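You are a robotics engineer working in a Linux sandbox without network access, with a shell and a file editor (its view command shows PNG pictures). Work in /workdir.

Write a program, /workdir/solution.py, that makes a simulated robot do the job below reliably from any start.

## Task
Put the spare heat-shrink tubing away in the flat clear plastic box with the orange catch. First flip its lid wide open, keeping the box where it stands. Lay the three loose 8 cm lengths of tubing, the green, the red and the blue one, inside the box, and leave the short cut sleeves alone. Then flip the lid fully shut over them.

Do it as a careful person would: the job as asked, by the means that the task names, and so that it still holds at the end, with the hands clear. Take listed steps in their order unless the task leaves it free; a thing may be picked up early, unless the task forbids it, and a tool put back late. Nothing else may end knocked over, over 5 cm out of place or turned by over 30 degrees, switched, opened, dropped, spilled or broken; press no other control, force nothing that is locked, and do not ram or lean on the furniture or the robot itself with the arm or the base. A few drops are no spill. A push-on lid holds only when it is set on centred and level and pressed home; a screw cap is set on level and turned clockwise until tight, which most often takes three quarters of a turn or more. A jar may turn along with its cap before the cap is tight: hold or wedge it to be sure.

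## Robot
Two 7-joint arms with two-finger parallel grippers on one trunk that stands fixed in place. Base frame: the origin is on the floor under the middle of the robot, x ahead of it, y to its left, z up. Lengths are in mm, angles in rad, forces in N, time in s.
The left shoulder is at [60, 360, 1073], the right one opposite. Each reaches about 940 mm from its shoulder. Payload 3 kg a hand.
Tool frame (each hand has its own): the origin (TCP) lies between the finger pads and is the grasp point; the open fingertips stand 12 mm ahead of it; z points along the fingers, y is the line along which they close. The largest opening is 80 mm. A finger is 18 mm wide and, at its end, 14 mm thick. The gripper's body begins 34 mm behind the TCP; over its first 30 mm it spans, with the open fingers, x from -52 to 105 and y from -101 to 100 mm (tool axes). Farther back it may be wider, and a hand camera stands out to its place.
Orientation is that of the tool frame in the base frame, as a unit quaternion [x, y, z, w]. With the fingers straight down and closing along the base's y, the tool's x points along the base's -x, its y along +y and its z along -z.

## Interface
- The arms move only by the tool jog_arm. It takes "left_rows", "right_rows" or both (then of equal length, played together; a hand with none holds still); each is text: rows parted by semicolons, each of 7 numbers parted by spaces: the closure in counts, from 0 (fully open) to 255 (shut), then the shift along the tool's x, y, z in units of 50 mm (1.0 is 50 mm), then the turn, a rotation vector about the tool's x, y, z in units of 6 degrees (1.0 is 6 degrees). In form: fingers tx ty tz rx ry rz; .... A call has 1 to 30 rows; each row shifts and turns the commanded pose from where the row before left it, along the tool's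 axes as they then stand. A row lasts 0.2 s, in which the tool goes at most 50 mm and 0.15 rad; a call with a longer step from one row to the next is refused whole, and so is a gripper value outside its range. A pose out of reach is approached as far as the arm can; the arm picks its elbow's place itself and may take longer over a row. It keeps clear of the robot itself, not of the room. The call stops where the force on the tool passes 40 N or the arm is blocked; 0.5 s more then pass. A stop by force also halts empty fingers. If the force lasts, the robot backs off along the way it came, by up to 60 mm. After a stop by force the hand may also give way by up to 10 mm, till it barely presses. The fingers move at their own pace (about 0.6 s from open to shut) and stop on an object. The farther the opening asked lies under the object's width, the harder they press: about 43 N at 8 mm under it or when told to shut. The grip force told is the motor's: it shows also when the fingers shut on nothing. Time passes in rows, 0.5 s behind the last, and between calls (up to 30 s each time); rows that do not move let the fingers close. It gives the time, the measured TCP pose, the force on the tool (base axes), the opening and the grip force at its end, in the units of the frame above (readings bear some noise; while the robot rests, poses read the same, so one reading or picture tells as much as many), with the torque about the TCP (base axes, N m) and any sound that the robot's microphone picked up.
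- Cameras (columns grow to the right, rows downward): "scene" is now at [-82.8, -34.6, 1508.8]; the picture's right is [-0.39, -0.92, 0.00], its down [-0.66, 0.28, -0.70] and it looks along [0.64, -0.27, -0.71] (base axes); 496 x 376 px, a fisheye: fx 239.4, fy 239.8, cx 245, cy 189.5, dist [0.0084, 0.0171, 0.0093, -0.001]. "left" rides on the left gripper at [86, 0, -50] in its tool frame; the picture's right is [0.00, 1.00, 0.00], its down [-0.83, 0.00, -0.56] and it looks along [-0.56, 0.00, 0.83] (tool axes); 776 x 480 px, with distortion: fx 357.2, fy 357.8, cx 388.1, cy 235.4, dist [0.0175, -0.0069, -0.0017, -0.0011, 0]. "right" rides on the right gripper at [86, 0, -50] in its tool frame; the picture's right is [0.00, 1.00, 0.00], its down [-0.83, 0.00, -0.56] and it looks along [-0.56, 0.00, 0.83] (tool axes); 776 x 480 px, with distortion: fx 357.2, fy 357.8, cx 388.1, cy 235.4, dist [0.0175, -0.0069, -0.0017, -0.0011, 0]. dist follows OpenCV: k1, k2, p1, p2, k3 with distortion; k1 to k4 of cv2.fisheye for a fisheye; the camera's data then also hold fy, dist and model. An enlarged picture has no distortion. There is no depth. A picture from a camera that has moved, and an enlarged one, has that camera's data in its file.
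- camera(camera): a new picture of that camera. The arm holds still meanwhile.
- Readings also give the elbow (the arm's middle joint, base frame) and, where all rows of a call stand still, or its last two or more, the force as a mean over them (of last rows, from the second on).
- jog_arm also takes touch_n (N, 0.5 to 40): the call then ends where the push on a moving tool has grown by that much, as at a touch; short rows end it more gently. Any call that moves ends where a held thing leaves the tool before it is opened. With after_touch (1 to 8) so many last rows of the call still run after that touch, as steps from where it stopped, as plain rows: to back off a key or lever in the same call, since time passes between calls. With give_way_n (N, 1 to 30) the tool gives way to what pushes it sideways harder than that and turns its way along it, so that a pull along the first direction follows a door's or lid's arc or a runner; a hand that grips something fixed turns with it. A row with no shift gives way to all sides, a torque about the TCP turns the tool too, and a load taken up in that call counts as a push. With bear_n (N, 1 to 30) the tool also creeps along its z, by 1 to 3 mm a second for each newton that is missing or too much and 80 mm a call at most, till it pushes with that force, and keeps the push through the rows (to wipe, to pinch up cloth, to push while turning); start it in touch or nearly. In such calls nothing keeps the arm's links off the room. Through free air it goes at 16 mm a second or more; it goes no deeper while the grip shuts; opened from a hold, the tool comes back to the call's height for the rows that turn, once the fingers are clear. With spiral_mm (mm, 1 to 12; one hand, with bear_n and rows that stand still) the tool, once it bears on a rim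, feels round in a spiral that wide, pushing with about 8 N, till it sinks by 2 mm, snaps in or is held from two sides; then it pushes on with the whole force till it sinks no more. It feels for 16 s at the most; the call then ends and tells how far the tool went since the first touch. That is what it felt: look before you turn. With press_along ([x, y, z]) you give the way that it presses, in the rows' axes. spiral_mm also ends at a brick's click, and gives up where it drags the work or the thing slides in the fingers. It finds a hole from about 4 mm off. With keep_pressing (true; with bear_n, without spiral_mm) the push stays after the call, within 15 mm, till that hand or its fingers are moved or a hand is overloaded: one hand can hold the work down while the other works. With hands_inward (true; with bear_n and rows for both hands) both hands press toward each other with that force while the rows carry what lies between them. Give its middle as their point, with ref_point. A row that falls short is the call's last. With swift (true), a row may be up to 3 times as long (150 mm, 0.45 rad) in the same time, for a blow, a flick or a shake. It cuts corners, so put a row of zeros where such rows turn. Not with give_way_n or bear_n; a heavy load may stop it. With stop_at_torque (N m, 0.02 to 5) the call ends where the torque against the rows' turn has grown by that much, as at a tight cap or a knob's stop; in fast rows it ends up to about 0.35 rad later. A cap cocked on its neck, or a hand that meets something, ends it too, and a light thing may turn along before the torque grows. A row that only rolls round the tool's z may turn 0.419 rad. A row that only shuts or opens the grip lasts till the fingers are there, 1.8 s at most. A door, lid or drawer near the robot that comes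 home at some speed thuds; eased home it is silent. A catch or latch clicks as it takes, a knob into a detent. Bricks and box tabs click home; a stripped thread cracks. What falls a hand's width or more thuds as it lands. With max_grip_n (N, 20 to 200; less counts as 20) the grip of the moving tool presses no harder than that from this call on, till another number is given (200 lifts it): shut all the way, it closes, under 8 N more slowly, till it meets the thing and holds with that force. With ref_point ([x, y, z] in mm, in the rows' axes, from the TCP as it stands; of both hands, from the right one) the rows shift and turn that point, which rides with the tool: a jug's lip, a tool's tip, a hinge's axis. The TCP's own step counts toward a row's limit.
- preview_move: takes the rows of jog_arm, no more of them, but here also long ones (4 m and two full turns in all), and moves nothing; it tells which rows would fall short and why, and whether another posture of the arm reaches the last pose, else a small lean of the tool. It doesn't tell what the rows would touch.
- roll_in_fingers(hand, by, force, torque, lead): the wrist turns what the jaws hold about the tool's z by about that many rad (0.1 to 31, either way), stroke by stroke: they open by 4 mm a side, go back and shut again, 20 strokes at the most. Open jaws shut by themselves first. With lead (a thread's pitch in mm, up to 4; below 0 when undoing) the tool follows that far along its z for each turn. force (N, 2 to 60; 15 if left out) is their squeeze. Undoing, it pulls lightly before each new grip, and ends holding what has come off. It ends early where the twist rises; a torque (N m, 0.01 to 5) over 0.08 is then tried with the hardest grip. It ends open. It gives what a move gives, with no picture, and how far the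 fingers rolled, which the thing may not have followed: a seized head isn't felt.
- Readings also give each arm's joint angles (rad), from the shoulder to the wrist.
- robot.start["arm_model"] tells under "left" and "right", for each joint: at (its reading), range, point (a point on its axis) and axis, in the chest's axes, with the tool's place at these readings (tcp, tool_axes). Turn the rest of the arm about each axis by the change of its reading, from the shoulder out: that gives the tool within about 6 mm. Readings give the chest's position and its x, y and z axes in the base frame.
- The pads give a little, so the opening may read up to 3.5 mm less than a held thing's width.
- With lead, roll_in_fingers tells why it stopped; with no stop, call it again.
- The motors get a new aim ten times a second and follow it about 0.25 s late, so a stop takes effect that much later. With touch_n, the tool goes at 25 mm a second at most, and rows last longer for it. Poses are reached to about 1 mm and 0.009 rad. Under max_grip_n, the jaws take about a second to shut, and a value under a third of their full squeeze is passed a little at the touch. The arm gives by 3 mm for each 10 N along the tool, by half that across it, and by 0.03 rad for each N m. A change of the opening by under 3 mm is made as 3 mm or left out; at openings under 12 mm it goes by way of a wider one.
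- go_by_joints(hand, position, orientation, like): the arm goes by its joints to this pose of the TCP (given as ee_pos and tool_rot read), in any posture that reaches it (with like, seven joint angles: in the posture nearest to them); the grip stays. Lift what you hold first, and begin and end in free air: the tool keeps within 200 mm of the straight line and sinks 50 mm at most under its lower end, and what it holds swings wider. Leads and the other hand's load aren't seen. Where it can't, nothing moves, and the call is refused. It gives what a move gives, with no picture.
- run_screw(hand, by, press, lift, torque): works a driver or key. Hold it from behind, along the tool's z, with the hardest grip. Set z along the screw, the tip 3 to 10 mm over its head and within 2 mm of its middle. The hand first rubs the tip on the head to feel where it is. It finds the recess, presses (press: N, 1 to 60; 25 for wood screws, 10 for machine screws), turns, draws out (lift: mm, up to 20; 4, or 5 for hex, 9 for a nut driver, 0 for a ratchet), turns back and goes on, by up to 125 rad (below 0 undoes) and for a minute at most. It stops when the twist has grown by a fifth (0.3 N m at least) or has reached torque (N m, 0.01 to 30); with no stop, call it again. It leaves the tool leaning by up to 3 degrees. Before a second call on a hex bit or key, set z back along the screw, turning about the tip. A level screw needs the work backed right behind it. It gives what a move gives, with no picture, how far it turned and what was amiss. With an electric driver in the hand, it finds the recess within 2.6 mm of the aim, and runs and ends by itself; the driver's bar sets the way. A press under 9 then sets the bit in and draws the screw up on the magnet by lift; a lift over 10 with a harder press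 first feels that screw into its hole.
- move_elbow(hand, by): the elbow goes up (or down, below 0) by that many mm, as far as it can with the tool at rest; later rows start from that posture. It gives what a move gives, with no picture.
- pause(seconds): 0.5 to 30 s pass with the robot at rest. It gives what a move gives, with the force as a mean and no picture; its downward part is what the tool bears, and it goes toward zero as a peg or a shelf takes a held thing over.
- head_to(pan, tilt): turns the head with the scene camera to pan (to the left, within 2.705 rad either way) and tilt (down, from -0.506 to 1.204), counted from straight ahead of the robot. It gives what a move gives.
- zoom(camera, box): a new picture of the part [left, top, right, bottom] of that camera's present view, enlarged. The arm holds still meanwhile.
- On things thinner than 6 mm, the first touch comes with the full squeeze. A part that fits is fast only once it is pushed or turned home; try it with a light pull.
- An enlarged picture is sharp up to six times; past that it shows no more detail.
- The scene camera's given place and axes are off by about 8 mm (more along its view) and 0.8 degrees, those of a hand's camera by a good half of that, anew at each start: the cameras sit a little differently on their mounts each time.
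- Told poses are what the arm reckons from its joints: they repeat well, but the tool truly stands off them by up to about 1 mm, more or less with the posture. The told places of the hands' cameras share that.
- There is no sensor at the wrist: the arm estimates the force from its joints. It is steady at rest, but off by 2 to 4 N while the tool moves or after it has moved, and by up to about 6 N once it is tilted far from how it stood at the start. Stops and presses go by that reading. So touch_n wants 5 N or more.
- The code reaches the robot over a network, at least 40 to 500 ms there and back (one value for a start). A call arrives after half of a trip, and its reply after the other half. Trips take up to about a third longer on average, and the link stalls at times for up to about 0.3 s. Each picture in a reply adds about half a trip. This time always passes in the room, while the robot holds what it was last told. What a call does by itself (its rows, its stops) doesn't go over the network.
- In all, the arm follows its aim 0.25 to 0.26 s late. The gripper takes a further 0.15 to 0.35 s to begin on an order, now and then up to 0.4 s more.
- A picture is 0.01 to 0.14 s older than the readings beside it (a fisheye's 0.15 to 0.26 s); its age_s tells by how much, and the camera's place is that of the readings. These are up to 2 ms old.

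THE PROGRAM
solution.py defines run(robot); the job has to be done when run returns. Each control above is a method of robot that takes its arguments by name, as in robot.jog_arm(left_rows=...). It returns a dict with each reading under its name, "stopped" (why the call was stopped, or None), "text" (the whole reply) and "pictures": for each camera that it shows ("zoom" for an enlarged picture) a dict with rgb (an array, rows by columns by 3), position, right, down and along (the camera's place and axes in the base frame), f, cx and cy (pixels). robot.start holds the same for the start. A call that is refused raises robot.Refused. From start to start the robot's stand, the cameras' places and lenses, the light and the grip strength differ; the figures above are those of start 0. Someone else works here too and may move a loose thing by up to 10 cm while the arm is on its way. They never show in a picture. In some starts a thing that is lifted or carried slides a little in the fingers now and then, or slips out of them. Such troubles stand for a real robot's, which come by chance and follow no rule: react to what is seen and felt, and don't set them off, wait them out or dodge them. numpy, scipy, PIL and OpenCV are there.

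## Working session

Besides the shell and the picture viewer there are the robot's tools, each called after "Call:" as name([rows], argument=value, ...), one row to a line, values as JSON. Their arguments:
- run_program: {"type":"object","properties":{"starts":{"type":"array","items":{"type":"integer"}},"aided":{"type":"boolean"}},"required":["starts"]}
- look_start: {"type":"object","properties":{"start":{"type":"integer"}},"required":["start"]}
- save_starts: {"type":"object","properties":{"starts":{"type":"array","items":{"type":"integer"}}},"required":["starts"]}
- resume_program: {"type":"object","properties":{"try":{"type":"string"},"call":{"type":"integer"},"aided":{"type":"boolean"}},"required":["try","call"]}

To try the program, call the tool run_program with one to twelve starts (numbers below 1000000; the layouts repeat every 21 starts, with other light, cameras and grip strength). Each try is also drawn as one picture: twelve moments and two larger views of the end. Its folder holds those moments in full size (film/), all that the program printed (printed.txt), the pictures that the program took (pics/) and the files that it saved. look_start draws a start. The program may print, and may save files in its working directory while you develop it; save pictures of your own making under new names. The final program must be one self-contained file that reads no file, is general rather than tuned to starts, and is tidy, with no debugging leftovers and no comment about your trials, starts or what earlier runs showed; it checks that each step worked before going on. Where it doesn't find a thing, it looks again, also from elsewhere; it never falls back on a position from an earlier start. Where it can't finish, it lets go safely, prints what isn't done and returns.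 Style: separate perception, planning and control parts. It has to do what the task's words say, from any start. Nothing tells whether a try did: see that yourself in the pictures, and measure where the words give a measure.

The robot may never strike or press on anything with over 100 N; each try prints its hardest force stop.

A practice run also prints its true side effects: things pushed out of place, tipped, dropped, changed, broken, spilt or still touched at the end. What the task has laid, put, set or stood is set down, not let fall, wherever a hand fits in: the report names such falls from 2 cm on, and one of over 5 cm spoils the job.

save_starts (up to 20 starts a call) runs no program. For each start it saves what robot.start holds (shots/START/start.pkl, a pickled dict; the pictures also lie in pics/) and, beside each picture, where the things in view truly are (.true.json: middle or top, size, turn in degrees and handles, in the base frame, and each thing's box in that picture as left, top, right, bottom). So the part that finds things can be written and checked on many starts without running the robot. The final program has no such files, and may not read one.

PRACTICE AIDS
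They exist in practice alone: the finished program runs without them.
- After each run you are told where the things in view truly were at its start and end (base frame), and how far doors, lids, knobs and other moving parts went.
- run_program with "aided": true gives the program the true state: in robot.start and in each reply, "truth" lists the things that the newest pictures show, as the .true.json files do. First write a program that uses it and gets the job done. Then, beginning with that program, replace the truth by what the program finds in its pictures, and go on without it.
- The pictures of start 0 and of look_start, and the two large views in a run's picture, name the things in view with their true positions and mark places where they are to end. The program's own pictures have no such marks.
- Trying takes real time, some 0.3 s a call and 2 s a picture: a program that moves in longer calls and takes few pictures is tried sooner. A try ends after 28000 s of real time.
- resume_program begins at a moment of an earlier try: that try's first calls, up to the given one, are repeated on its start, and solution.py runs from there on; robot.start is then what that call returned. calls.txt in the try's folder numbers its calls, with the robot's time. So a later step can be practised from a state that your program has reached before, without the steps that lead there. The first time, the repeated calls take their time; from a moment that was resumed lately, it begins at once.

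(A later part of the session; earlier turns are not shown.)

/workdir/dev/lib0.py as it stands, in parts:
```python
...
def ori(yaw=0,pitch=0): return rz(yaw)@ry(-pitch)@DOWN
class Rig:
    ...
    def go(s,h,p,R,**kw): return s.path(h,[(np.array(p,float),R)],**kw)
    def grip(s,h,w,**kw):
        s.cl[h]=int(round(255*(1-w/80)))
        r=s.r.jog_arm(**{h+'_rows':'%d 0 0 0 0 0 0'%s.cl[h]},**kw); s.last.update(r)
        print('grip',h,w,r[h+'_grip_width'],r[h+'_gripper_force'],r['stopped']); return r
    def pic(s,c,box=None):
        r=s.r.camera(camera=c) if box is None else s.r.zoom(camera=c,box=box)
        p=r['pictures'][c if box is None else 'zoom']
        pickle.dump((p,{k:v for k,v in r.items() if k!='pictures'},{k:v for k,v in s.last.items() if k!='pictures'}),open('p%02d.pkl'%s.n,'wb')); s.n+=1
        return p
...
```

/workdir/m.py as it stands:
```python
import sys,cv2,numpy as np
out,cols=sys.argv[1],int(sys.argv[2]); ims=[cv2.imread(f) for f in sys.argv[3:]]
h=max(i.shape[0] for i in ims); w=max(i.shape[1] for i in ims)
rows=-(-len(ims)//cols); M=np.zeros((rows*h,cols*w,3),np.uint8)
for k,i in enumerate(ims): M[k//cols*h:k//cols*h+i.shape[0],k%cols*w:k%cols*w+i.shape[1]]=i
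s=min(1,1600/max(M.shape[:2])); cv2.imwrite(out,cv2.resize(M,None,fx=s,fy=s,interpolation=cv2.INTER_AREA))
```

Call:
run_program(starts=[2], aided=true)

```text
start 2: the program ran to its end; ended at 38 s after 33 calls; force stops 0; side effects: none; picture: runs/004_start2/film.png
truly, at the start (base frame, mm): tubing box lid middle [701.0, 0.0, 841.0], turned to 18.6 degrees (shut 0.0, open 110.0); wide heat-shrink tubing middle [720.0, -220.0, 803.0], turned -90.0 degrees; tubing box top [700.0, 0.0, 802.0], turned -90.0 degrees; medium heat-shrink tubing middle [720.0, 220.0, 803.0], turned -90.0 degrees; medium heat-shrink tubing middle [800.0, -160.0, 803.0], turned 0.0 degrees; wide heat-shrink tubing middle [666.0, 2.0, 806.0], turned 1.0 degrees; tubing box middle [700.0, 0.0, 812.0], turned -90.0 degrees; narrow heat-shrink tubing middle [717.0, -4.0, 804.0], turned 1.0 degrees; narrow heat-shrink tubing middle [729.0, 1.0, 804.0], turned 0.0 degrees; tweezers leaf middle [873.0, -266.0, 807.0], turned to 5.0 degrees (shut 5.0, open 0.0); curved tweezers middle [873.0, -266.0, 803.0], turned -90.0 degrees
truly, at the end (base frame, mm): tubing box lid middle [782.0, -1.0, 871.0], turned to 73.9 degrees (shut 0.0, open 110.0); wide heat-shrink tubing middle [720.0, -220.0, 803.0], turned -90.0 degrees; tubing box top [748.0, -1.0, 802.0], turned -90.0 degrees; medium heat-shrink tubing middle [720.0, 220.0, 803.0], turned -90.0 degrees; medium heat-shrink tubing middle [800.0, -160.0, 803.0], turned 0.0 degrees; wide heat-shrink tubing middle [714.0, 1.0, 806.0], turned 1.0 degrees; tubing box middle [748.0, -1.0, 812.0], turned -90.0 degrees; narrow heat-shrink tubing middle [765.0, -4.0, 804.0], turned 1.0 degrees; narrow heat-shrink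 tubing middle [777.0, 1.0, 804.0], turned 0.0 degrees; flux brush middle [909.0, 45.0, 807.0], turned -28.0 degrees; wand cable middle [998.0, 239.0, 807.0]; solvent dish middle [1000.0, 85.0, 815.0], turned -90.0 degrees; video chip middle [959.0, -178.0, 811.0], turned -90.0 degrees; tweezers leaf middle [873.0, -266.0, 807.0], turned to 5.0 degrees (shut 5.0, open 0.0); curved tweezers middle [873.0, -266.0, 803.0], turned -90.0 degrees; phase trimmer wheel middle [986.0, -250.0, 810.0], turned to -0.0 degrees (shut -130.0, open 130.0)
truly, parts that move: tubing box lid turns from 0 (shut) to 110 (open) degrees: 18.6 at the start, 18.6 to 73.9 on the way, 73.9 at the end; tweezers leaf turns from 5 (shut) to 0 (open) degrees: 5 at the start, 5 to 5 on the way, 5 at the end; vice screw knob turns from 0 (shut) to 2340 (open) degrees: 0 at the start, 0 to 0 on the way, 0 at the end; upright blue capacitor turns from 0 (shut) to 68 (open) degrees: -0 at the start, -0 to -0 on the way, -0 at the end; phase trimmer wheel turns from -130 (shut) to 130 (open) degrees: -0 at the start, -0 to -0 on the way, -0 at the end
60. 954.] err [-0.2  0.3  0. ] [ 0.1 -0.2  0.2] F [0.2, -0.3, 0.1] w 79.9 0.0 None []
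right t6.0 -> [612.    0.  923.6] err [-0.4  0.3  0. ] [0.2 0.2 0.2] F [1.1, 0.6, 1.7] w 0.0 22.0 None []
right t7.5 -> [612.    0.  843.6] err [ 0.6  0.4 -0.5] [-0.2 -0.2 -0.2] F [0.5, 0.7, 1.9] w 0.0 21.1 None []
right t9.5 -> [652.    0.  843.6] err [-0.5 -0.1  0.1] [-0.1 -0.  -0.2] F [0.3, 0.6, 1.2] w 0.0 21.8 None []
    [19.3] [([702.0, 0.0, 812.0], -90.0, 0)]
right t11.7 -> [658.2   0.  862.6] err [-0.  -0.2  0.4] [ 0.3 -0.1  0.3] F [1.1, 1.1, 0.0] w 0.0 21.9 None []
    [29.2] [([704.0, 0.0, 812.0], -90.0, 0)]
right t14.2 -> [674.5   0.  885.9] err [ 0.3 -0.2 -0.5] [-0.1 -0.2 -0.2] F [1.4, 1.8, 0.6] w 0.0 21.8 None []
    [43.9] [([707.0, -1.0, 812.0], -90.0, 0)]
right t16.0 -> [661.5   0.  868.9] err [-0.   0.1  0.6] [-0.6  0.4  0.1] F [0.1, 0.6, 2.7] w 0.0 21.3 None []
    [43.9] [([707.0, -1.0, 812.0], -90.0, 0)]
right t17.8 -> [674.5   0.  885.9] err [ 0.1  0.1 -0.2] [ 0.1 -0.1  0.1] F [0.2, 0.3, 1.5] w 0.0 21.9 None []
right t20.0 -> [697.9   0.  902.2] err [-0.2  0.3 -0. ] [ 0.2 -0.1  0.2] F [1.5, 1.0, 0.8] w 0.0 21.7 None []
    [59.4] [([710.0, -1.0, 812.0], -90.0, 0)]
right t22.6 -> [725.4   0.  909.6] err [ 0.3 -0.   0.3] [-0.1 -0.  -0.3] F [0.0, 1.5, 0.7] w 0.0 21.8 None []
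    [69.7] [([724.0, -1.0, 812.0], -90.0, 0)]
right t24.3 -> [704.5   0.  905. ] err [-0.5 -0.2 -0.7] [ 0.3 -0.1  0.1] F [2.1, 1.1, 1.6] w 0.0 21.6 None []
    [69.7] [([724.0, -1.0, 812.0], -90.0, 0)]
right t26.1 -> [725.4   0.  909.6] err [ 0.  -0.1  0.3] [ 0.3 -0.   0.1] F [0.6, 0.3, 2.1] w 0.0 22.4 None []
right t28.1 -> [746.8   0.  908.7] err [-0.1 -0.   0.1] [-0.5 -0.1  0. ] F [1.8, 0.4, 1.0] w 0.0 21.4 None []
    [72.1] [([741.0, -1.0, 812.0], -90.0, 0)]
right t29.7 -> [753.7   0.  907.1] err [-0.3  0.2 -0.1] [-0.  -0.  -0.4] F [-0.2, 1.7, 0.8] w 0.0 22.2 None []
    [73.1] [([746.0, -1.0, 812.0], -90.0, 0)]
right t31.3 -> [757.9   0.  905.9] err [ 0.2  0.4 -0.3] [ 0.3 -0.1  0. ] F [0.6, 1.4, 2.0] w 0.0 21.4 None []
    [73.9] [([748.0, -1.0, 812.0], -90.0, 0)]
right t33.1 -> [732.5   0.  909.9] err [ 0.6 -0.5  0.5] [-0.1  0.4  0.3] F [1.7, -0.3, 3.3] w 0.0 22.1 None []
    [73.9] [([748.0, -1.0, 812.0], -90.0, 0)]
right t35.6 -> [637.   0. 984.] err [-0.8 -0.1  0.3] [ 0.1 -0.5 -0.2] F [-0.8, 0.8, -0.1] w 79.9 0.0 None []
right t37.4 -> [ 727.    0. 1004.] err [ 0.2 -0.2 -0.5] [0.1 0.3 0.1] F [-1.1, -0.5, 0.9] w 79.9 0.1 None []
    [73.9] [([748.0, -1.0, 812.0], -90.0, 0)]
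```

```bash
cd /workdir; cat > dev/e3.py <<'E'
def run(robot):
    g=Rig(robot)
    g.go('left',[560,330,1100],ori())
    g.go('right',[640,0,920],ori())
    g.pic('right')
    g.pic('right',[240,190,540,375])
    g.go('right',[600,0,880],ori(0,15))
    g.pic('right',[240,240,540,425])
    g.go('right',[640,-60,920],ori(60,15))
    g.go('right',[700,-100,860],ori(90,25))
    g.pic('right')
    g.pic('right',[240,220,540,405])
    g.go('right',[700,-100,1000],ori(90,0))
    g.go('right',[720,0,1000],ori(0,-20))
    g.pic('right')
    g.pic('right',[270,270,510,420])
    g.go('right',[600,-150,900],ori(0,0))
    g.pic('right',[140,330,300,430])
    g.grip('right',0)
    g.pic('right',[308,330,468,430])
    g.grip('right',80)
    g.go('right',[720,-220,830],ori(0,0))
    g.pic('right')
    g.grip('right',25)
    r=g.go('right',[720,-220,800],ori(0,0),step=1,touch_n=6)
    print(r['text'])
    r=robot.pause(seconds=1); print(r['text'])
    g.pic('right')
    g.last.update(r)
    r=robot.jog_arm(right_rows='175 0 0 -0.02 0 0 0'); print(r['right_ee_pos'],r['right_wrist_force'])
    r=robot.jog_arm(right_rows='175 0 0 -0.02 0 0 0'); print(r['right_ee_pos'],r['right_wrist_force'])
    r=robot.jog_arm(right_rows='175 0 0 -0.02 0 0 0'); print(r['right_ee_pos'],r['right_wrist_force'])
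    r=robot.jog_arm(right_rows='175 0 0 -0.02 0 0 0'); print(r['right_ee_pos'],r['right_wrist_force'])
    print(robot.preview_move(right_rows='175 0 0 -2 0 0 0; 175 -6 0 0 0 0 0'))
E
cat dev/lib0.py dev/e3.py > solution.py
```

```text
(no output)
```

Call:
run_program(starts=[5], aided=true)

```text
start 5: the program ran to its end; ended at 41 s after 30 calls; force stops 0; side effects: none; picture: runs/005_start5/film.png
truly, at the start (base frame, mm): tubing box lid middle [701.0, 0.0, 841.0], turned to 18.6 degrees (shut 0.0, open 110.0); wide heat-shrink tubing middle [720.0, -220.0, 803.0], turned -90.0 degrees; tubing box top [700.0, 0.0, 802.0], turned -90.0 degrees; medium heat-shrink tubing middle [720.0, 220.0, 803.0], turned -90.0 degrees; medium heat-shrink tubing middle [800.0, -160.0, 803.0], turned 0.0 degrees; wide heat-shrink tubing middle [666.0, 2.0, 806.0], turned 1.0 degrees; tubing box middle [700.0, 0.0, 812.0], turned -90.0 degrees; narrow heat-shrink tubing middle [717.0, -3.0, 804.0], turned 1.0 degrees; tweezers leaf middle [873.0, -266.0, 807.0], turned to 5.0 degrees (shut 5.0, open 0.0); curved tweezers middle [873.0, -266.0, 803.0], turned -90.0 degrees; narrow heat-shrink tubing middle [729.0, 2.0, 804.0], turned 0.0 degrees; fine heat-shrink sleeve middle [860.0, -352.0, 803.0], turned -15.0 degrees; thin heat-shrink sleeve middle [866.0, -382.0, 803.0], turned -125.0 degrees; thin heat-shrink sleeve middle [888.0, -352.0, 803.0], turned -70.0 degrees; wide heat-shrink sleeve middle [884.0, -422.0, 805.0], turned -80.0 degrees
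truly, at the end (base frame, mm): tubing box lid middle [701.0, 0.0, 841.0], turned to 18.6 degrees (shut 0.0, open 110.0); wide heat-shrink tubing middle [720.0, -220.0, 803.0], turned -90.0 degrees; tubing box top [700.0, 0.0, 802.0], turned -90.0 degrees; medium heat-shrink tubing middle [720.0, 220.0, 803.0], turned -90.0 degrees; medium heat-shrink tubing middle [800.0, -160.0, 803.0], turned 0.0 degrees; tweezers leaf middle [873.0, -266.0, 807.0], turned to 5.0 degrees (shut 5.0, open 0.0); curved tweezers middle [873.0, -266.0, 803.0], turned -90.0 degrees; fine heat-shrink sleeve middle [860.0, -352.0, 803.0], turned -15.0 degrees; thin heat-shrink sleeve middle [888.0, -352.0, 803.0], turned -70.0 degrees; narrow heat-shrink tubing middle [717.0, -3.0, 804.0], turned 1.0 degrees; thin heat-shrink sleeve middle [866.0, -382.0, 803.0], turned -125.0 degrees; tubing box middle [700.0, 0.0, 812.0], turned -90.0 degrees; narrow heat-shrink tubing middle [729.0, 2.0, 804.0], turned 0.0 degrees; wide heat-shrink tubing middle [666.0, 2.0, 806.0], turned 1.0 degrees; video chip middle [959.0, -178.0, 811.0], turned -90.0 degrees; processor chip middle [950.0, -342.0, 811.0], turned -90.0 degrees
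truly, parts that move: tubing box lid turns from 0 (shut) to 110 (open) degrees: 18.6 at the start, 18.6 to 18.6 on the way, 18.6 at the end; tweezers leaf turns from 5 (shut) to 0 (open) degrees: 5 at the start, 5 to 5 on the way, 5 at the end; upright blue capacitor turns from 0 (shut) to 68 (open) degrees: -0 at the start, -0 to -0 on the way, -0 at the end; phase trimmer wheel turns from -130 (shut) to 130 (open) degrees: -0 at the start, -0 to -0 on the way, -0 at the end
 and 0.0 rad; no clear posture reaches the last pose from here)', 'truth': [{'name': 'tubing box lid', 'centre': [701.0, 0.0, 841.0], 'handles': [[655.0, 0.0, 856.0]], 'moves': 'turns', 'axis': [0.0, 1.0, 0.0], 'pivot': [747.0, 0.0, 824.0], 'now': 18.6, 'shut_open': [0.0, 110.0]}, {'name': 'wide heat-shrink tubing', 'centre': [720.0, -220.0, 803.0], 'size': [8.0, 7.0, 80.0], 'yaw': -90.0, 'tilt': 90, 'foot_top_z': [798.0, 809.0]}, {'name': 'tubing box', 'top': [700.0, 0.0, 802.0], 'size': [110.0, 84.0], 'yaw': -90.0}, {'name': 'medium heat-shrink tubing', 'centre': [720.0, 220.0, 803.0], 'size': [6.0, 5.0, 80.0], 'yaw': -90.0, 'tilt': 90, 'foot_top_z': [799.0, 807.0]}, {'name': 'medium heat-shrink tubing', 'centre': [800.0, -160.0, 803.0], 'size': [6.0, 5.0, 80.0], 'yaw': 0.0, 'tilt': 90, 'foot_top_z': [799.0, 807.0]}, {'name': 'tweezers leaf', 'centre': [873.0, -266.0, 807.0], 'moves': 'turns', 'axis': [1.0, 0.0, 0.0], 'pivot': [873.0, -305.0, 804.0], 'now': 5.0, 'shut_open': [5.0, 0.0]}, {'name': 'curved tweezers', 'centre': [873.0, -266.0, 803.0], 'size': [121.0, 10.0, 2.0], 'yaw': -90.0, 'tilt': 0, 'foot_top_z': [802.0, 804.0]}, {'name': 'fine heat-shrink sleeve', 'centre': [860.0, -352.0, 803.0], 'size': [2.0, 2.0, 22.0], 'yaw': -15.0, 'tilt': 90, 'foot_top_z': [802.0, 804.0]}, {'name': 'thin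 heat-shrink sleeve', 'centre': [888.0, -352.0, 803.0], 'size': [3.0, 3.0, 26.0], 'yaw': -70.0, 'tilt': 90, 'foot_top_z': [802.0, 805.0]}, {'name': 'narrow heat-shrink tubing', 'centre': [717.0, -3.0, 804.0], 'size': [4.0, 4.0, 80.0], 'yaw': 1.0, 'tilt': 90, 'foot_top_z': [802.0, 807.0]}, {'name': 'thin heat-shrink sleeve', 'centre': [866.0, -382.0, 803.0], 'size': [3.0, 3.0, 14.0], 'yaw': -125.0, 'tilt': 90, 'foot_top_z': [802.0, 805.0]}, {'name': 'tubing box', 'centre': [700.0, 0.0, 812.0], 'size': [116.0, 90.0, 24.0], 'yaw': -90.0, 'tilt': 0, 'foot_top_z': [800.0, 824.0]}, {'name': 'narrow heat-shrink tubing', 'centre': [729.0, 2.0, 804.0], 'size': [4.0, 4.0, 80.0], 'yaw': 0.0, 'tilt': 90, 'foot_top_z': [802.0, 807.0]}, {'name': 'wide heat-shrink tubing', 'centre': [666.0, 2.0, 806.0], 'size': [8.0, 7.0, 80.0], 'yaw': 1.0, 'tilt': 90, 'foot_top_z': [801.0, 811.0]}, {'name': 'video chip', 'centre': [959.0, -178.0, 811.0], 'size': [52.0, 15.0, 3.0], 'yaw': -90.0, 'tilt': 0, 'foot_top_z': [810.0, 813.0]}, {'name': 'processor chip', 'centre': [950.0, -342.0, 811.0], 'size': [52.0, 15.0, 3.0], 'yaw': -90.0, 'tilt': 0, 'foot_top_z': [810.0, 813.0]}], 'pictures': {}}
```

```bash
cd /workdir; cut -c1-700 runs/005_start5/printed.txt | grep -v -e joint -e elbow -e chest -e ^left_ ; python3 m.py v/a.png 2 $(ls runs/005_start5/pics/*png | grep -v 000_)
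```

```text
left t1.7 -> [ 560.  330. 1100.] err [-0.4  0.3  0.1] [ 0.2 -0.1  0. ] F [-2.5, -0.3, 0.5] w 80.0 0.0 None []
right t4.3 -> [640.   0. 920.] err [ 0.7  0.5 -0.4] [0.1 0.  0. ] F [1.0, 0.4, 2.7] w 80.0 0.0 None []
right t6.8 -> [600.   0. 880.] err [-0.4 -0.6  0.3] [ 0.  -0.1  0.2] F [1.1, 0.3, 2.9] w 80.0 0.0 None []
right t10.0 -> [640. -60. 920.] err [ 0.2  0.3 -0.7] [ 0.  -0.2 -0.2] F [0.9, 2.4, 1.2] w 80.0 0.0 None []
right t11.8 -> [ 700. -100.  860.] err [0.3 0.2 0.4] [-0.3 -0.1 -0.1] F [-0.8, 2.7, 2.0] w 80.0 0.1 None []
right t14.6 -> [ 700. -100. 1000.] err [-0.3  0.8  0.4] [0.2 0.2 0.3] F [0.8, 2.4, 0.9] w 80.0 0.1 None []
right t17.4 -> [ 720.    0. 1000.] err [ -5.8 -26.5  -0.6] [  3.9  -3.9 -23.2] F [1.2, 0.6, 3.4] w 80.0 0.0 None []
right t20.9 -> [ 600. -150.  900.] err [-1.1 -0.1  0. ] [ 0.1 -0.1  0.2] F [2.9, 1.5, 0.6] w 80.0 0.1 None []
grip right 0 0.0 18.9 None
grip right 80 80.0 0.0 None
right t27.1 -> [ 720. -220.  830.] err [0.4 0.  0.3] [0.1 0.1 0.1] F [-0.5, 1.8, 0.8] w 80.0 0.2 None []
grip right 25 25.5 0.2 None
right t34.0 -> [ 720. -220.  800.] err [ 0.2 -0.5 12.6] [ 0.1 -0.1  0.1] F [0.6, 1.1, 2.8] w 25.5 0.0 stopped in row 20 (right hand): the force on the tool changed by as much as was asked; the commanded pose now lies on the row's line, as far along as the tool got []
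time_s: 34.0
right_ee_pos: [720.2, -220.5, 812.6]
right_tool_rot: [0.001, 1.0, -0.001, 0.001]
right_wrist_force: [0.6, 1.1, 2.8]
right_ft_torque: [-0.11, 0.19, 0.25]
right_grip_width: 25.5
right_gripper_force: 0.0
head pan, tilt: [0.379, 1.121]
stopped in row 20 (right hand): the force on the tool changed by as much as was asked; the commanded pose now lies on the row's line, as far along as the tool got
time_s: 35.8
right_ee_pos: [720.2, -220.4, 812.6]
right_tool_rot: [0.001, 1.0, -0.001, 0.001]
right_wrist_force: [0.5, 1.1, 2.9]
right_mean force: [0.56, 1.1, 2.91]
right_ft_torque: [-0.11, 0.18, 0.25]
right_grip_width: 25.5
right_gripper_force: 0.0
head pan, tilt: [0.379, 1.121]
[720.2, -220.5, 813.8] [-0.3, 1.2, 2.3]
[720.1, -220.4, 814.6] [-0.8, 0.8, 2.2]
[720.3, -220.6, 815.7] [0.2, 0.9, 2.9]
[720.3, -220.6, 816.6] [0.2, 1.0, 2.4]
{'stopped': None, 'text': 'right hand would fall short: row 2 (row 2: the arm is stretched; short by 167.0 mm and 0.0 rad; no clear posture reaches the last pose from here)', 'right hand would fall short': 'row 2 (row 2: the arm is stretched; short by 167.0 mm and 0.0 rad; no clear posture reaches the last pose from here)', 'truth': [{'name': 'tubing box lid', 'centre': [701.0, 0.0, 841.0], 'handles': [[655.0, 0.0, 856.0]], 'moves': 'turns', 'axis': [0.0, 1.0, 0.0], 'pivot': [747.0, 0.0, 824.0], 'now': 18.6, 'shut_open': [0.0, 110.0]}, {'name': 'wide heat-shrink tubing', 'centre': [720.0, -220.0, 803.0], 'size': [8.0, 7.0, 80.0], 'yaw': -90.0, 'tilt': 90, 'foot_top_z': [798.0, 809.0]}, {'nam
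```

View /workdir/v/a.png

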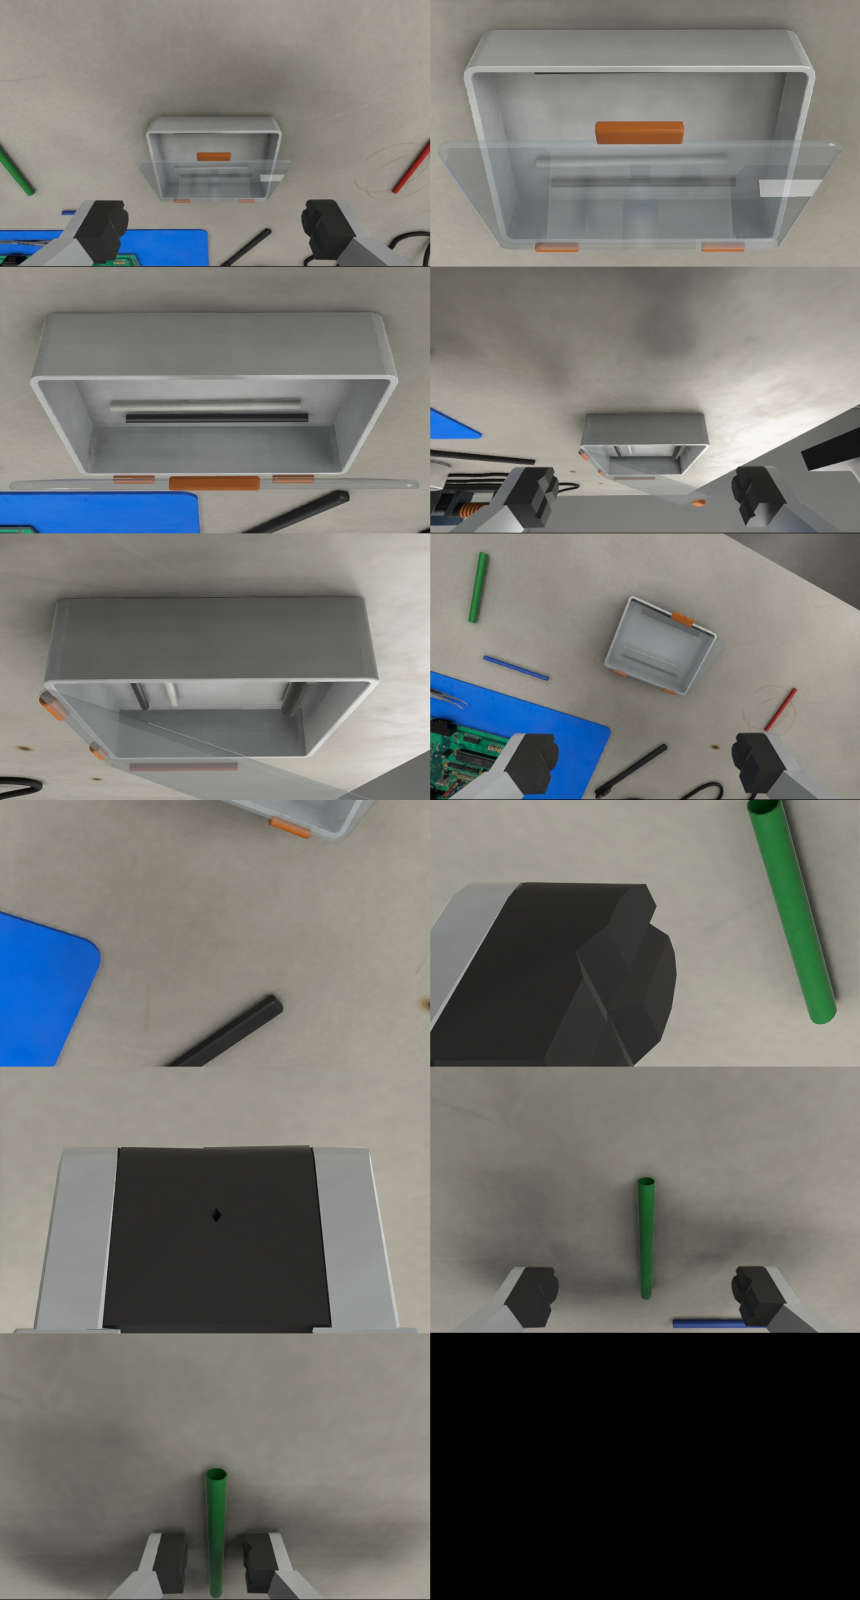

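```bash
cd /workdir; python3 - <<'E'
import pickle
for i in range(11):
    p,r,l=pickle.load(open(f'runs/005_start5/p{i:02d}.pkl','rb'))
    print(i,{k:(v.shape if k=='rgb' else v) for k,v in p.items()}); 
print(list(r), r['text'])
E
ls runs/005_start5/pics; python3 m.py v/a.png 2 $(ls runs/005_start5/pics/*png | grep -v 000_ | sed -n '2p;3p;4p;5p;8p;9p')
```

```text
0 {'position': array([5.530e+02, 6.000e-01, 9.696e+02]), 'right': array([ 8.e-04,  1.e+00, -2.e-04]), 'down': array([ 8.271e-01, -5.000e-04,  5.621e-01]), 'along': array([ 5.621e-01, -6.000e-04, -8.271e-01]), 'f': 357.2, 'cx': 388.1, 'cy': 235.4, 'fy': 357.8, 'dist': array([ 0.0175, -0.0069, -0.0017, -0.0011,  0.    ]), 'model': 'radial', 'age_s': 0.021, 'rgb': (480, 776, 3)}
1 {'position': array([5.530e+02, 4.000e-01, 9.698e+02]), 'right': array([ 8.e-04,  1.e+00, -0.e+00]), 'down': array([ 8.269e-01, -6.000e-04,  5.623e-01]), 'along': array([ 5.623e-01, -4.000e-04, -8.269e-01]), 'f': 926.3, 'cx': 382.4, 'cy': 118.5, 'age_s': 0.033, 'rgb': (481, 776, 3)}
2 {'position': array([ 5.022e+02, -3.000e-01,  9.066e+02]), 'right': array([ 0.004,  1.   , -0.001]), 'down': array([ 0.6534, -0.0018,  0.757 ]), 'along': array([ 0.757 , -0.0037, -0.6534]), 'f': 926.3, 'cx': 382.4, 'cy': -10.6, 'age_s': 0.033, 'rgb': (481, 776, 3)}
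3 {'position': array([ 699.1, -199.4,  869.2]), 'right': array([-1.0e+00, -8.0e-04,  5.9e-03]), 'down': array([0.0046, 0.5115, 0.8593]), 'along': array([-0.0037,  0.8593, -0.5115]), 'f': 357.2, 'cx': 388.1, 'cy': 235.4, 'fy': 357.8, 'dist': array([ 0.0175, -0.0069, -0.0017, -0.0011,  0.    ]), 'model': 'radial', 'age_s': 0.035, 'rgb': (480, 776, 3)}
4 {'position': array([ 699.1, -199.4,  869.2]), 'right': array([-1.0e+00, -3.0e-04,  5.8e-03]), 'down': array([0.0048, 0.5118, 0.8591]), 'along': array([-0.0033,  0.8591, -0.5118]), 'f': 926.3, 'cx': 382.4, 'cy': 41.0, 'age_s': 0.046, 'rgb': (481, 776, 3)}
5 {'position': array([ 650.8,  -57.8, 1069.8]), 'right': array([-0.398 ,  0.9154,  0.0597]), 'down': array([0.8759, 0.3598, 0.3215]), 'along': array([ 0.2728,  0.1802, -0.945 ]), 'f': 357.2, 'cx': 388.1, 'cy': 235.4, 'fy': 357.8, 'dist': array([ 0.0175, -0.0069, -0.0017, -0.0011,  0.    ]), 'model': 'radial', 'age_s': 0.024, 'rgb': (480, 776, 3)}
6 {'position': array([ 650.7,  -58.2, 1070. ]), 'right': array([-0.3985,  0.9153,  0.0593]), 'down': array([0.8757, 0.3604, 0.3212]), 'along': array([ 0.2726,  0.18  , -0.9451]), 'f': 1149.2, 'cx': 381.4, 'cy': -111.3, 'age_s': 0.033, 'rgb': (481, 776, 3)}
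7 {'position': array([ 512.2, -149.9,  950.2]), 'right': array([ 0.0026,  1.    , -0.002 ]), 'down': array([ 0.8266, -0.0011,  0.5627]), 'along': array([ 0.5627, -0.0032, -0.8266]), 'f': 1723.4, 'cx': 1192.6, 'cy': -453.8, 'age_s': 0.044, 'rgb': (481, 776, 3)}
8 {'position': array([ 512.2, -149.9,  950.2]), 'right': array([ 0.0023,  1.    , -0.0021]), 'down': array([ 8.268e-01, -7.000e-04,  5.625e-01]), 'along': array([ 0.5625, -0.0031, -0.8268]), 'f': 1724.8, 'cx': 388.1, 'cy': -455.8, 'age_s': 0.036, 'rgb': (481, 776, 3)}
9 {'position': array([ 632.8, -220. ,  879.9]), 'right': array([ 0.0025,  1.    , -0.0022]), 'down': array([ 8.268e-01, -8.000e-04,  5.625e-01]), 'along': array([ 0.5625, -0.0033, -0.8268]), 'f': 357.2, 'cx': 388.1, 'cy': 235.4, 'fy': 357.8, 'dist': array([ 0.0175, -0.0069, -0.0017, -0.0011,  0.    ]), 'model': 'radial', 'age_s': 0.048, 'rgb': (480, 776, 3)}
10 {'position': array([ 632.8, -220.4,  862.5]), 'right': array([ 0.0025,  1.    , -0.0023]), 'down': array([ 8.264e-01, -7.000e-04,  5.630e-01]), 'along': array([ 0.563 , -0.0033, -0.8264]), 'f': 357.2, 'cx': 388.1, 'cy': 235.4, 'fy': 357.8, 'dist': array([ 0.0175, -0.0069, -0.0017, -0.0011,  0.    ]), 'model': 'radial', 'age_s': 0.031, 'rgb': (480, 776, 3)}
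['stopped', 'text', 'taken', 'truth'] taken
000_left.json
000_left.png
000_right.json
000_right.png
000_scene.json
000_scene.png
003_right.json
003_right.png
004_zoom.json
004_zoom.png
007_zoom.json
007_zoom.png
011_right.json
011_right.png
012_zoom.json
012_zoom.png
016_right.json
016_right.png
017_zoom.json
017_zoom.png
019_zoom.json
019_zoom.png
022_zoom.json
022_zoom.png
025_right.json
025_right.png
031_right.json
031_right.png
```

View /workdir/v/a.png

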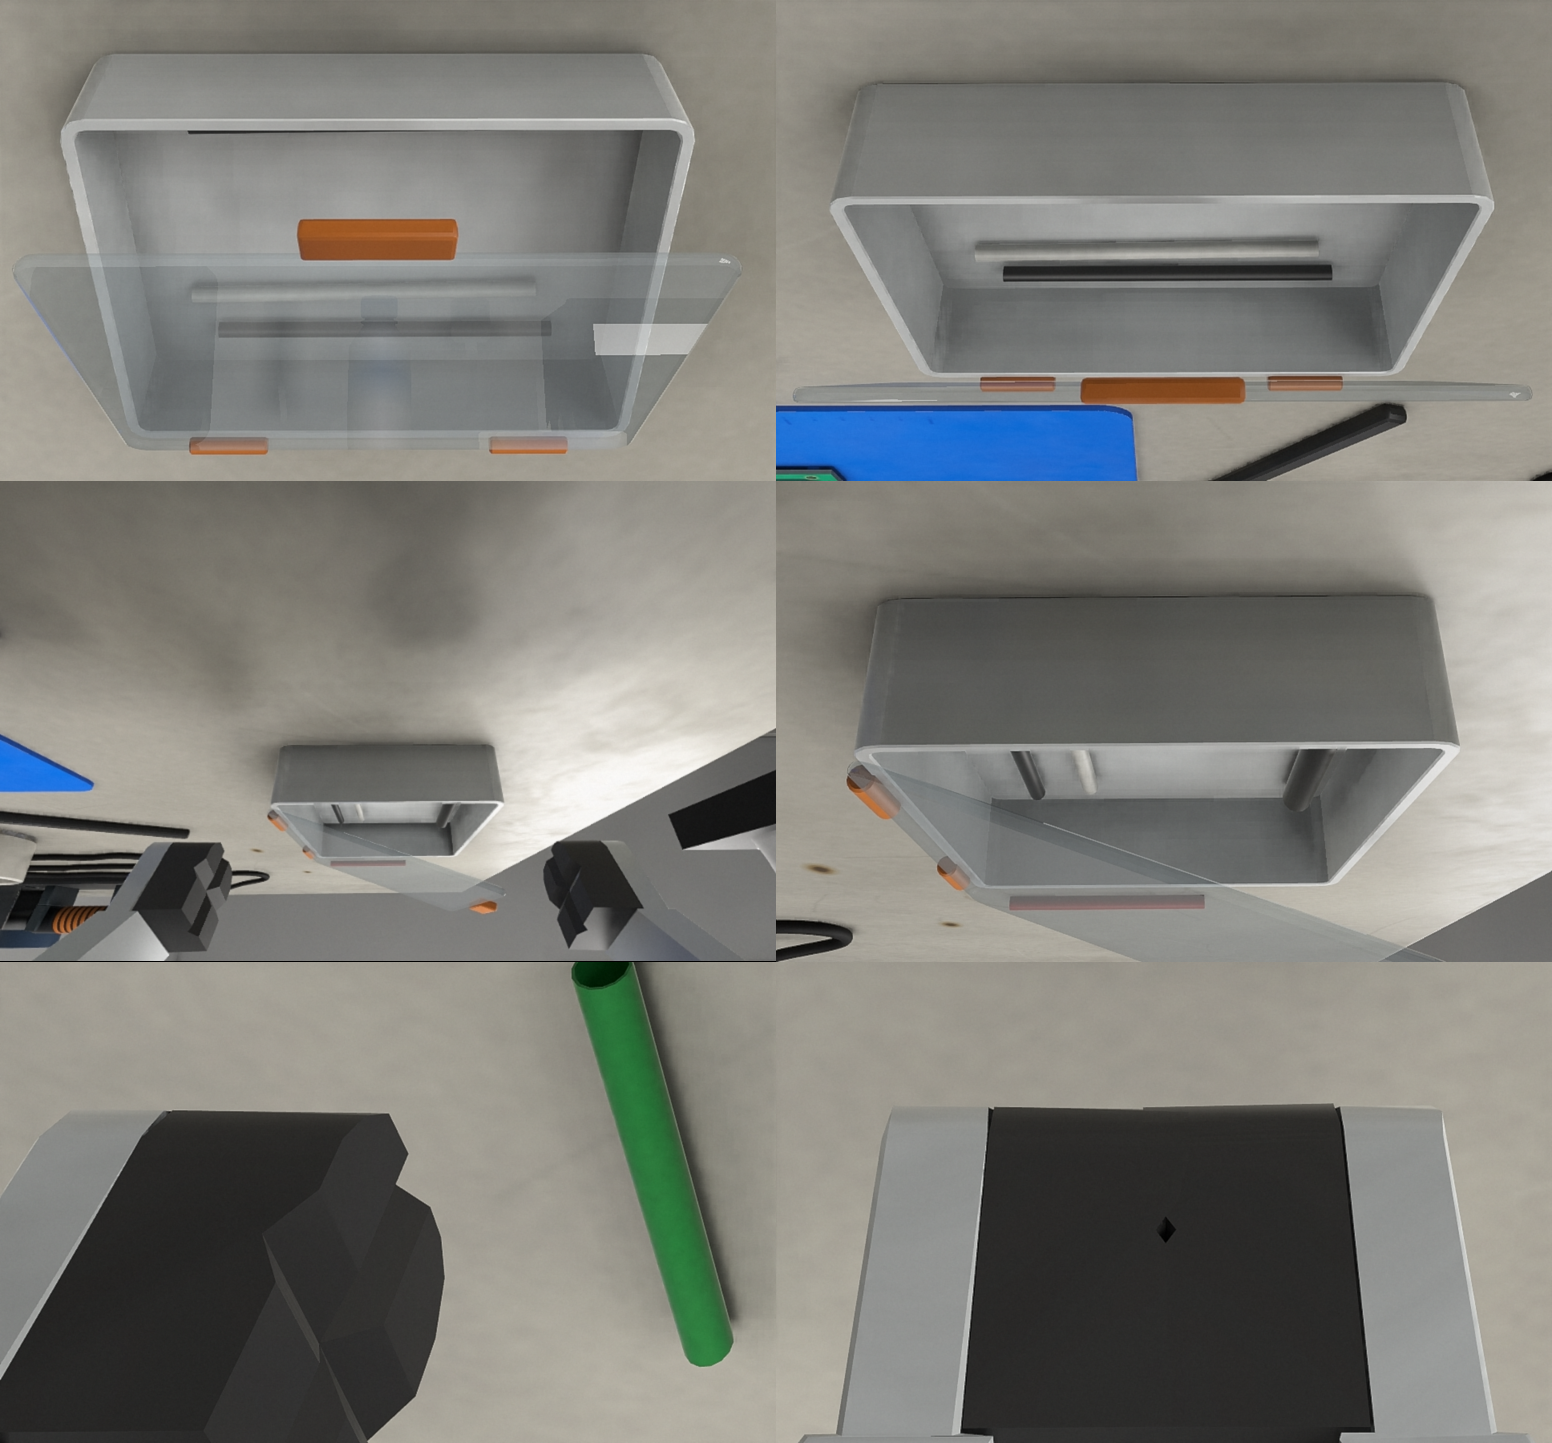

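```bash
cd /workdir; cat > dev/geo.py <<'E'
import pickle,numpy as np,cv2
from scipy.spatial.transform import Rotation as Rot
from scipy.optimize import least_squares
def load(run,i): return pickle.load(open(f'runs/{run}/p{i:02d}.pkl','rb'))[0]
def cam(p,c):
    C=np.c_[p['right'],p['down'],p['along']]
    return p['position']+C@c[:3], C@Rot.from_rotvec(np.radians(c[3:6])).as_matrix()
def proj(p,X,c=np.zeros(6)):
    o,C=cam(p,c); q=(np.atleast_2d(X)-o)@C; x,y=q[:,0]/q[:,2],q[:,1]/q[:,2]
    if 'dist' in p:
        k1,k2,p1,p2,k3=p['dist']; r2=x*x+y*y; s=1+k1*r2+k2*r2**2+k3*r2**3
        x,y=x*s+2*p1*x*y+p2*(r2+2*x*x),y*s+p1*(r2+2*y*y)+2*p2*x*y
    return np.c_[p['f']*x+p['cx'],p.get('fy',p['f'])*y+p['cy']]
def tri(obs,c):
    return least_squares(lambda X:np.concatenate([proj(p,X,c)[0]-uv for p,uv in obs]),[700,0,820.])
E
cat > dev/fit1.py <<'E'
from geo import *
R='005_start5'; P={i:load(R,i) for i in range(11)}
B=np.array([700,0,800.])
def line(a,b): return B+a,B+b
fo=line([-45,-50,24],[-45,50,24]); fb=line([-45,-50,0],[-45,50,0]); lo=line([-40,-58,24],[40,-58,24]); ro=line([-40,58,24],[40,58,24]); lb=line([-40,-58,0],[40,-58,0]); bo=line([45,-50,24],[45,50,24])
obs=[(1,fo,[(100,120),(650,119)]),(1,fb,[(130,54),(630,54)]),(1,lo,[(63,155),(85,250)]),(1,ro,[(692,150),(672,250)]),
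(2,fo,[(80,197),(690,196)]),(2,fb,[(120,83),(660,82)]),(2,lo,[(60,215),(140,365)]),(2,ro,[(714,215),(631,365)]),(2,bo,[(170,376),(600,374)]),
(4,lo,[(110,264),(660,260)]),(4,lb,[(130,118),(630,114)]),(4,fo,[(680,272),(565,398)]),(4,ro,[(220,407),(540,405)])]
def res(c):
    r=[]
    for i,l,pts in obs:
        a,b=proj(P[i],np.array(l),c); n=np.array([a[1]-b[1],b[0]-a[0]]); n/=np.linalg.norm(n)
        r+=list((np.array(pts)-a)@n)
    return np.r_[r,c[:3]/5,c[3:]/.5]
s=least_squares(res,np.zeros(6)); c=s.x; print(c.round(2),s.fun.round(1))
np.save('dev/c5.npy',c)
def lidf(X,th=18.6):
    d=X-[747,0,824]; t=np.radians(th); return np.array([-d[0]*np.cos(t)+d[2]*np.sin(t),d[1],d[0]*np.sin(t)+d[2]*np.cos(t)]).round(1)
for name,o in dict(tabfrontbotL=[(1,(299,220)),(2,(306,379))],tabfrontbotR=[(1,(457,219)),(2,(468,377))],tabfronttopL=[(1,(298,236)),(2,(306,403))],lugL=[(1,(229,446)),(2,(242,384)),(4,(98,312))],lugR=[(1,(528,445)),(2,(529,383)),(4,(176,393))],lugLend=[(1,(190,446)),(2,(204,384))],lugLend2=[(1,(268,446)),(2,(279,384))],
   tabc=[(1,(378,239)),(2,(387,390)),(3,(484,426)),(5,(455,154))],lidfront=[(1,(40,254)),(2,(40,386))]).items():
    s=tri([(P[i],np.array(u)) for i,u in o],c); print(name,(s.x-B).round(1),lidf(s.x),s.fun.round(1))
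def ring(a,b,z): return B+np.array([[a,b,z],[a,-b,z],[-a,-b,z],[-a,b,z]])
def lid(r0,r1,v,n,th=18.6):
    t=np.radians(th); return np.array([[747-r*np.cos(t)+n*np.sin(t),y,824+r*np.sin(t)+n*np.cos(t)] for r,y in [(r0,v),(r1,v),(r1,-v),(r0,-v)]])
ims=[]
for i in (1,2,3,4,5,0):
    im=P[i]['rgb'][:480,:,::-1].copy()
    for X,col in [(ring(45,58,24),(0,0,255)),(ring(42,55,24),(0,255,0)),(ring(45,58,0),(255,0,0)),(lid(2,92,58,0),(0,255,255)),(lid(2,92,58,2.5),(0,155,255))]:
        cv2.polylines(im,[(proj(P[i],X,c)*16).astype(np.int32)],True,col,1,cv2.LINE_AA,4)
    ims.append(im)
cv2.imwrite('v/a.png',np.vstack([np.hstack(ims[k:k+2]) for k in(0,2)]))
E
PYTHONPATH=dev python3 dev/fit1.py
```

```text
Traceback (most recent call last):
  File "/workdir/dev/fit1.py", line 1, in <module>
    from geo import *
  File "/workdir/dev/geo.py", line 1, in <module>
    import pickle,numpy as np,cv2
ModuleNotFoundError: No module named 'cv2'
```

View /workdir/v/a.png

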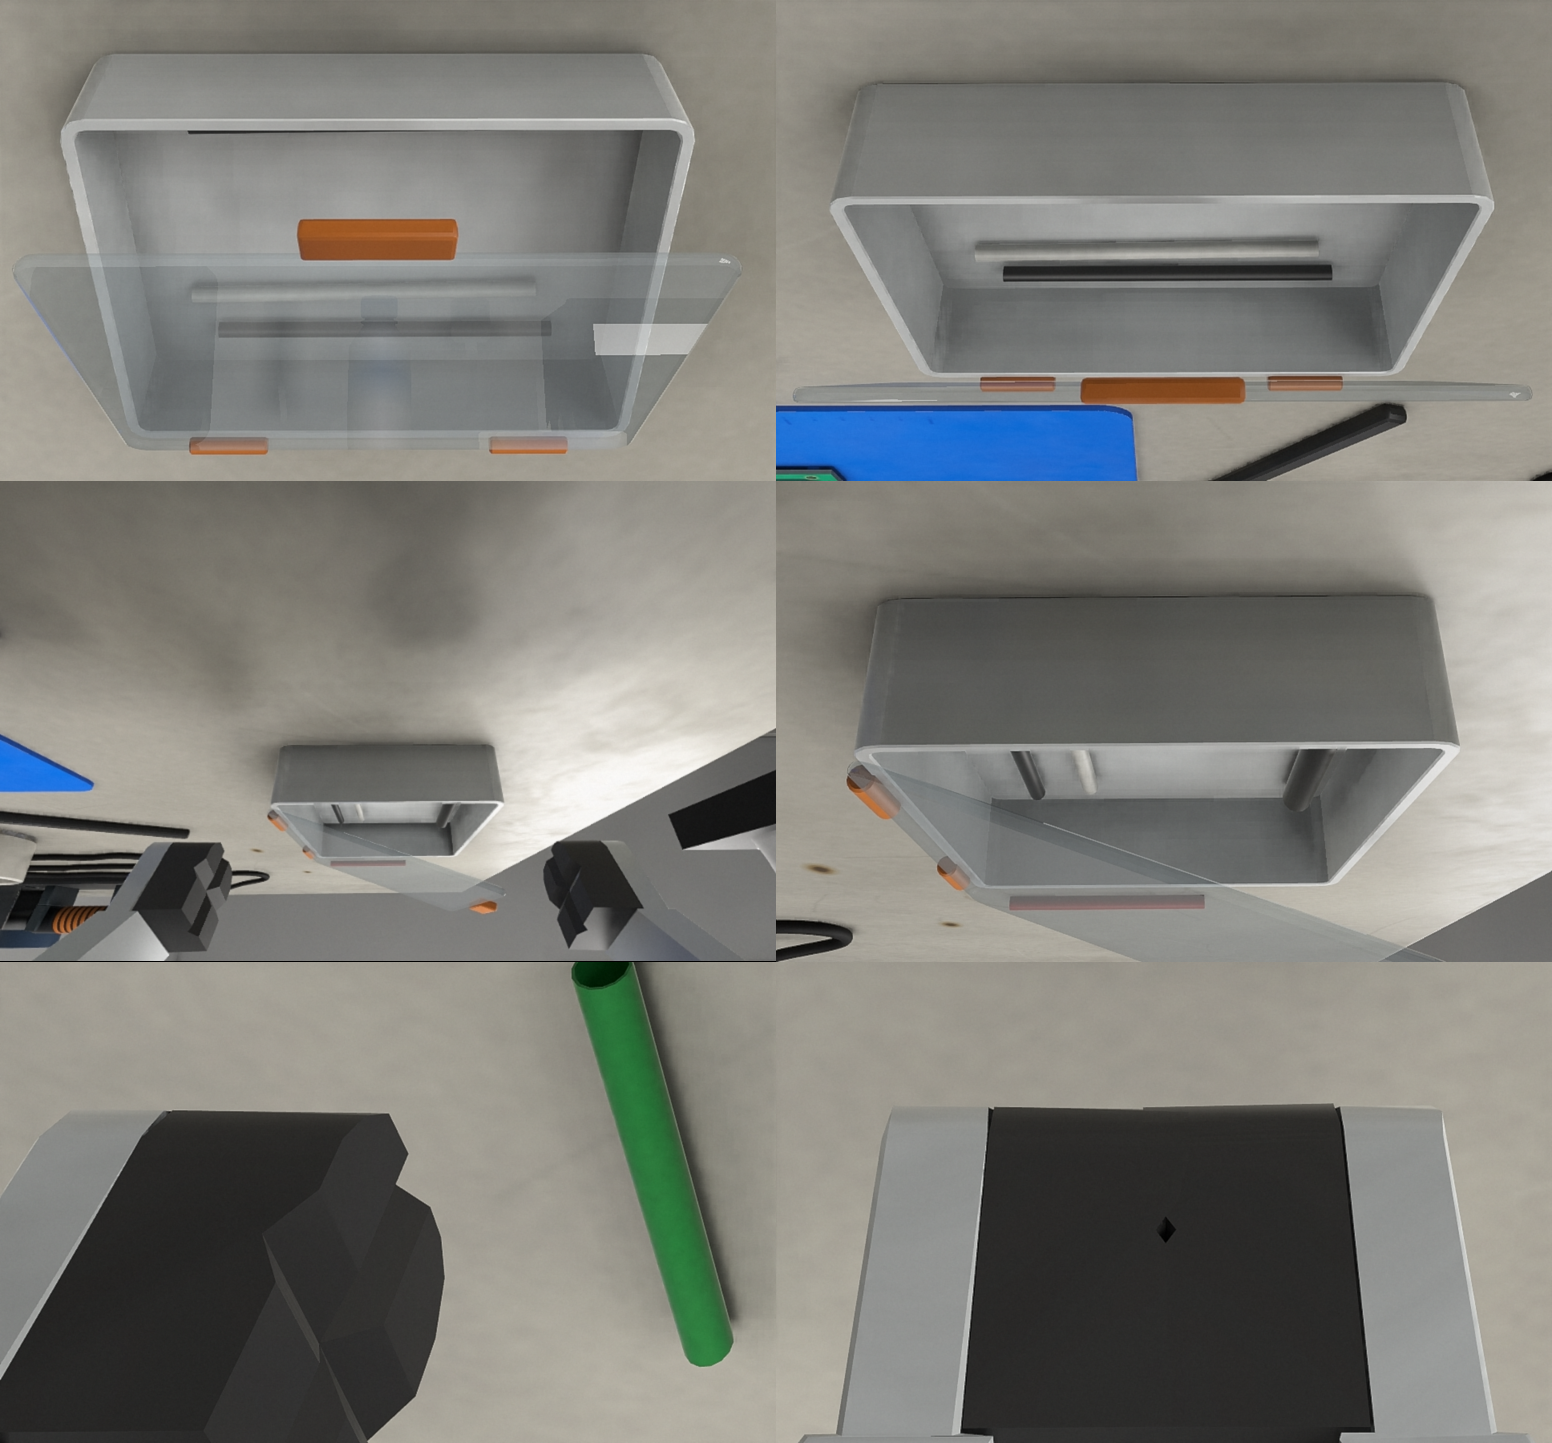

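```bash
cd /workdir; python3 dev/fit1.py
```

```text
[-0.5   1.94 11.61  0.08  0.24  0.06] [-2.6 -2.7 -1.  -0.4  0.7  1.4  3.3 -0.1 -1.9 -1.2 -0.2  0.4 -3.1  1.5
  2.7 -0.5 -1.2 -1.9  0.5  0.3 -4.1 -3.3 -3.3 -4.  -1.  -1.8 -0.1  0.4
  2.3  0.2  0.5  0.1]
tabfrontbotL [-48.5 -12.1  55. ] [100.4 -12.1  -1.1] [ 0.1  0.  -0.1  0. ]
tabfrontbotR [-48.4  11.6  54.8] [100.3  11.6  -1.3] [-0.1  0.   0.1 -0. ]
tabfronttopL [-48.2 -12.   58.3] [101.1 -12.    2.1] [ 0.3  0.  -0.3  0. ]
lugL [ 45.4 -35.2  25.1] [  1.9 -35.2   0.5] [-0.2 -1.1 -0.2 -1.9 -0.9  1.8]
lugR [45.6 34.6 25.2] [ 1.7 34.6  0.7] [ 0.2  0.1 -0.4 -1.  -0.2  0.8]
lugLend [ 45.  -44.2  25.6] [  2.4 -44.2   0.9] [-0.4 -0.   0.4 -0. ]
lugLend2 [ 45.  -26.1  25.7] [  2.4 -26.1   0.9] [-0.2 -0.   0.2 -0. ]
tabc [-45.4  -0.3  55.7] [97.7 -0.3  0.6] [ 0.  -0.4 -0.   0.6 -1.2 -0.7  0.2 -1. ]
lidfront [-40.2 -53.3  53.2] [ 92.  -53.3  -0.1] [-1.8 -0.2  1.8  0. ]
```

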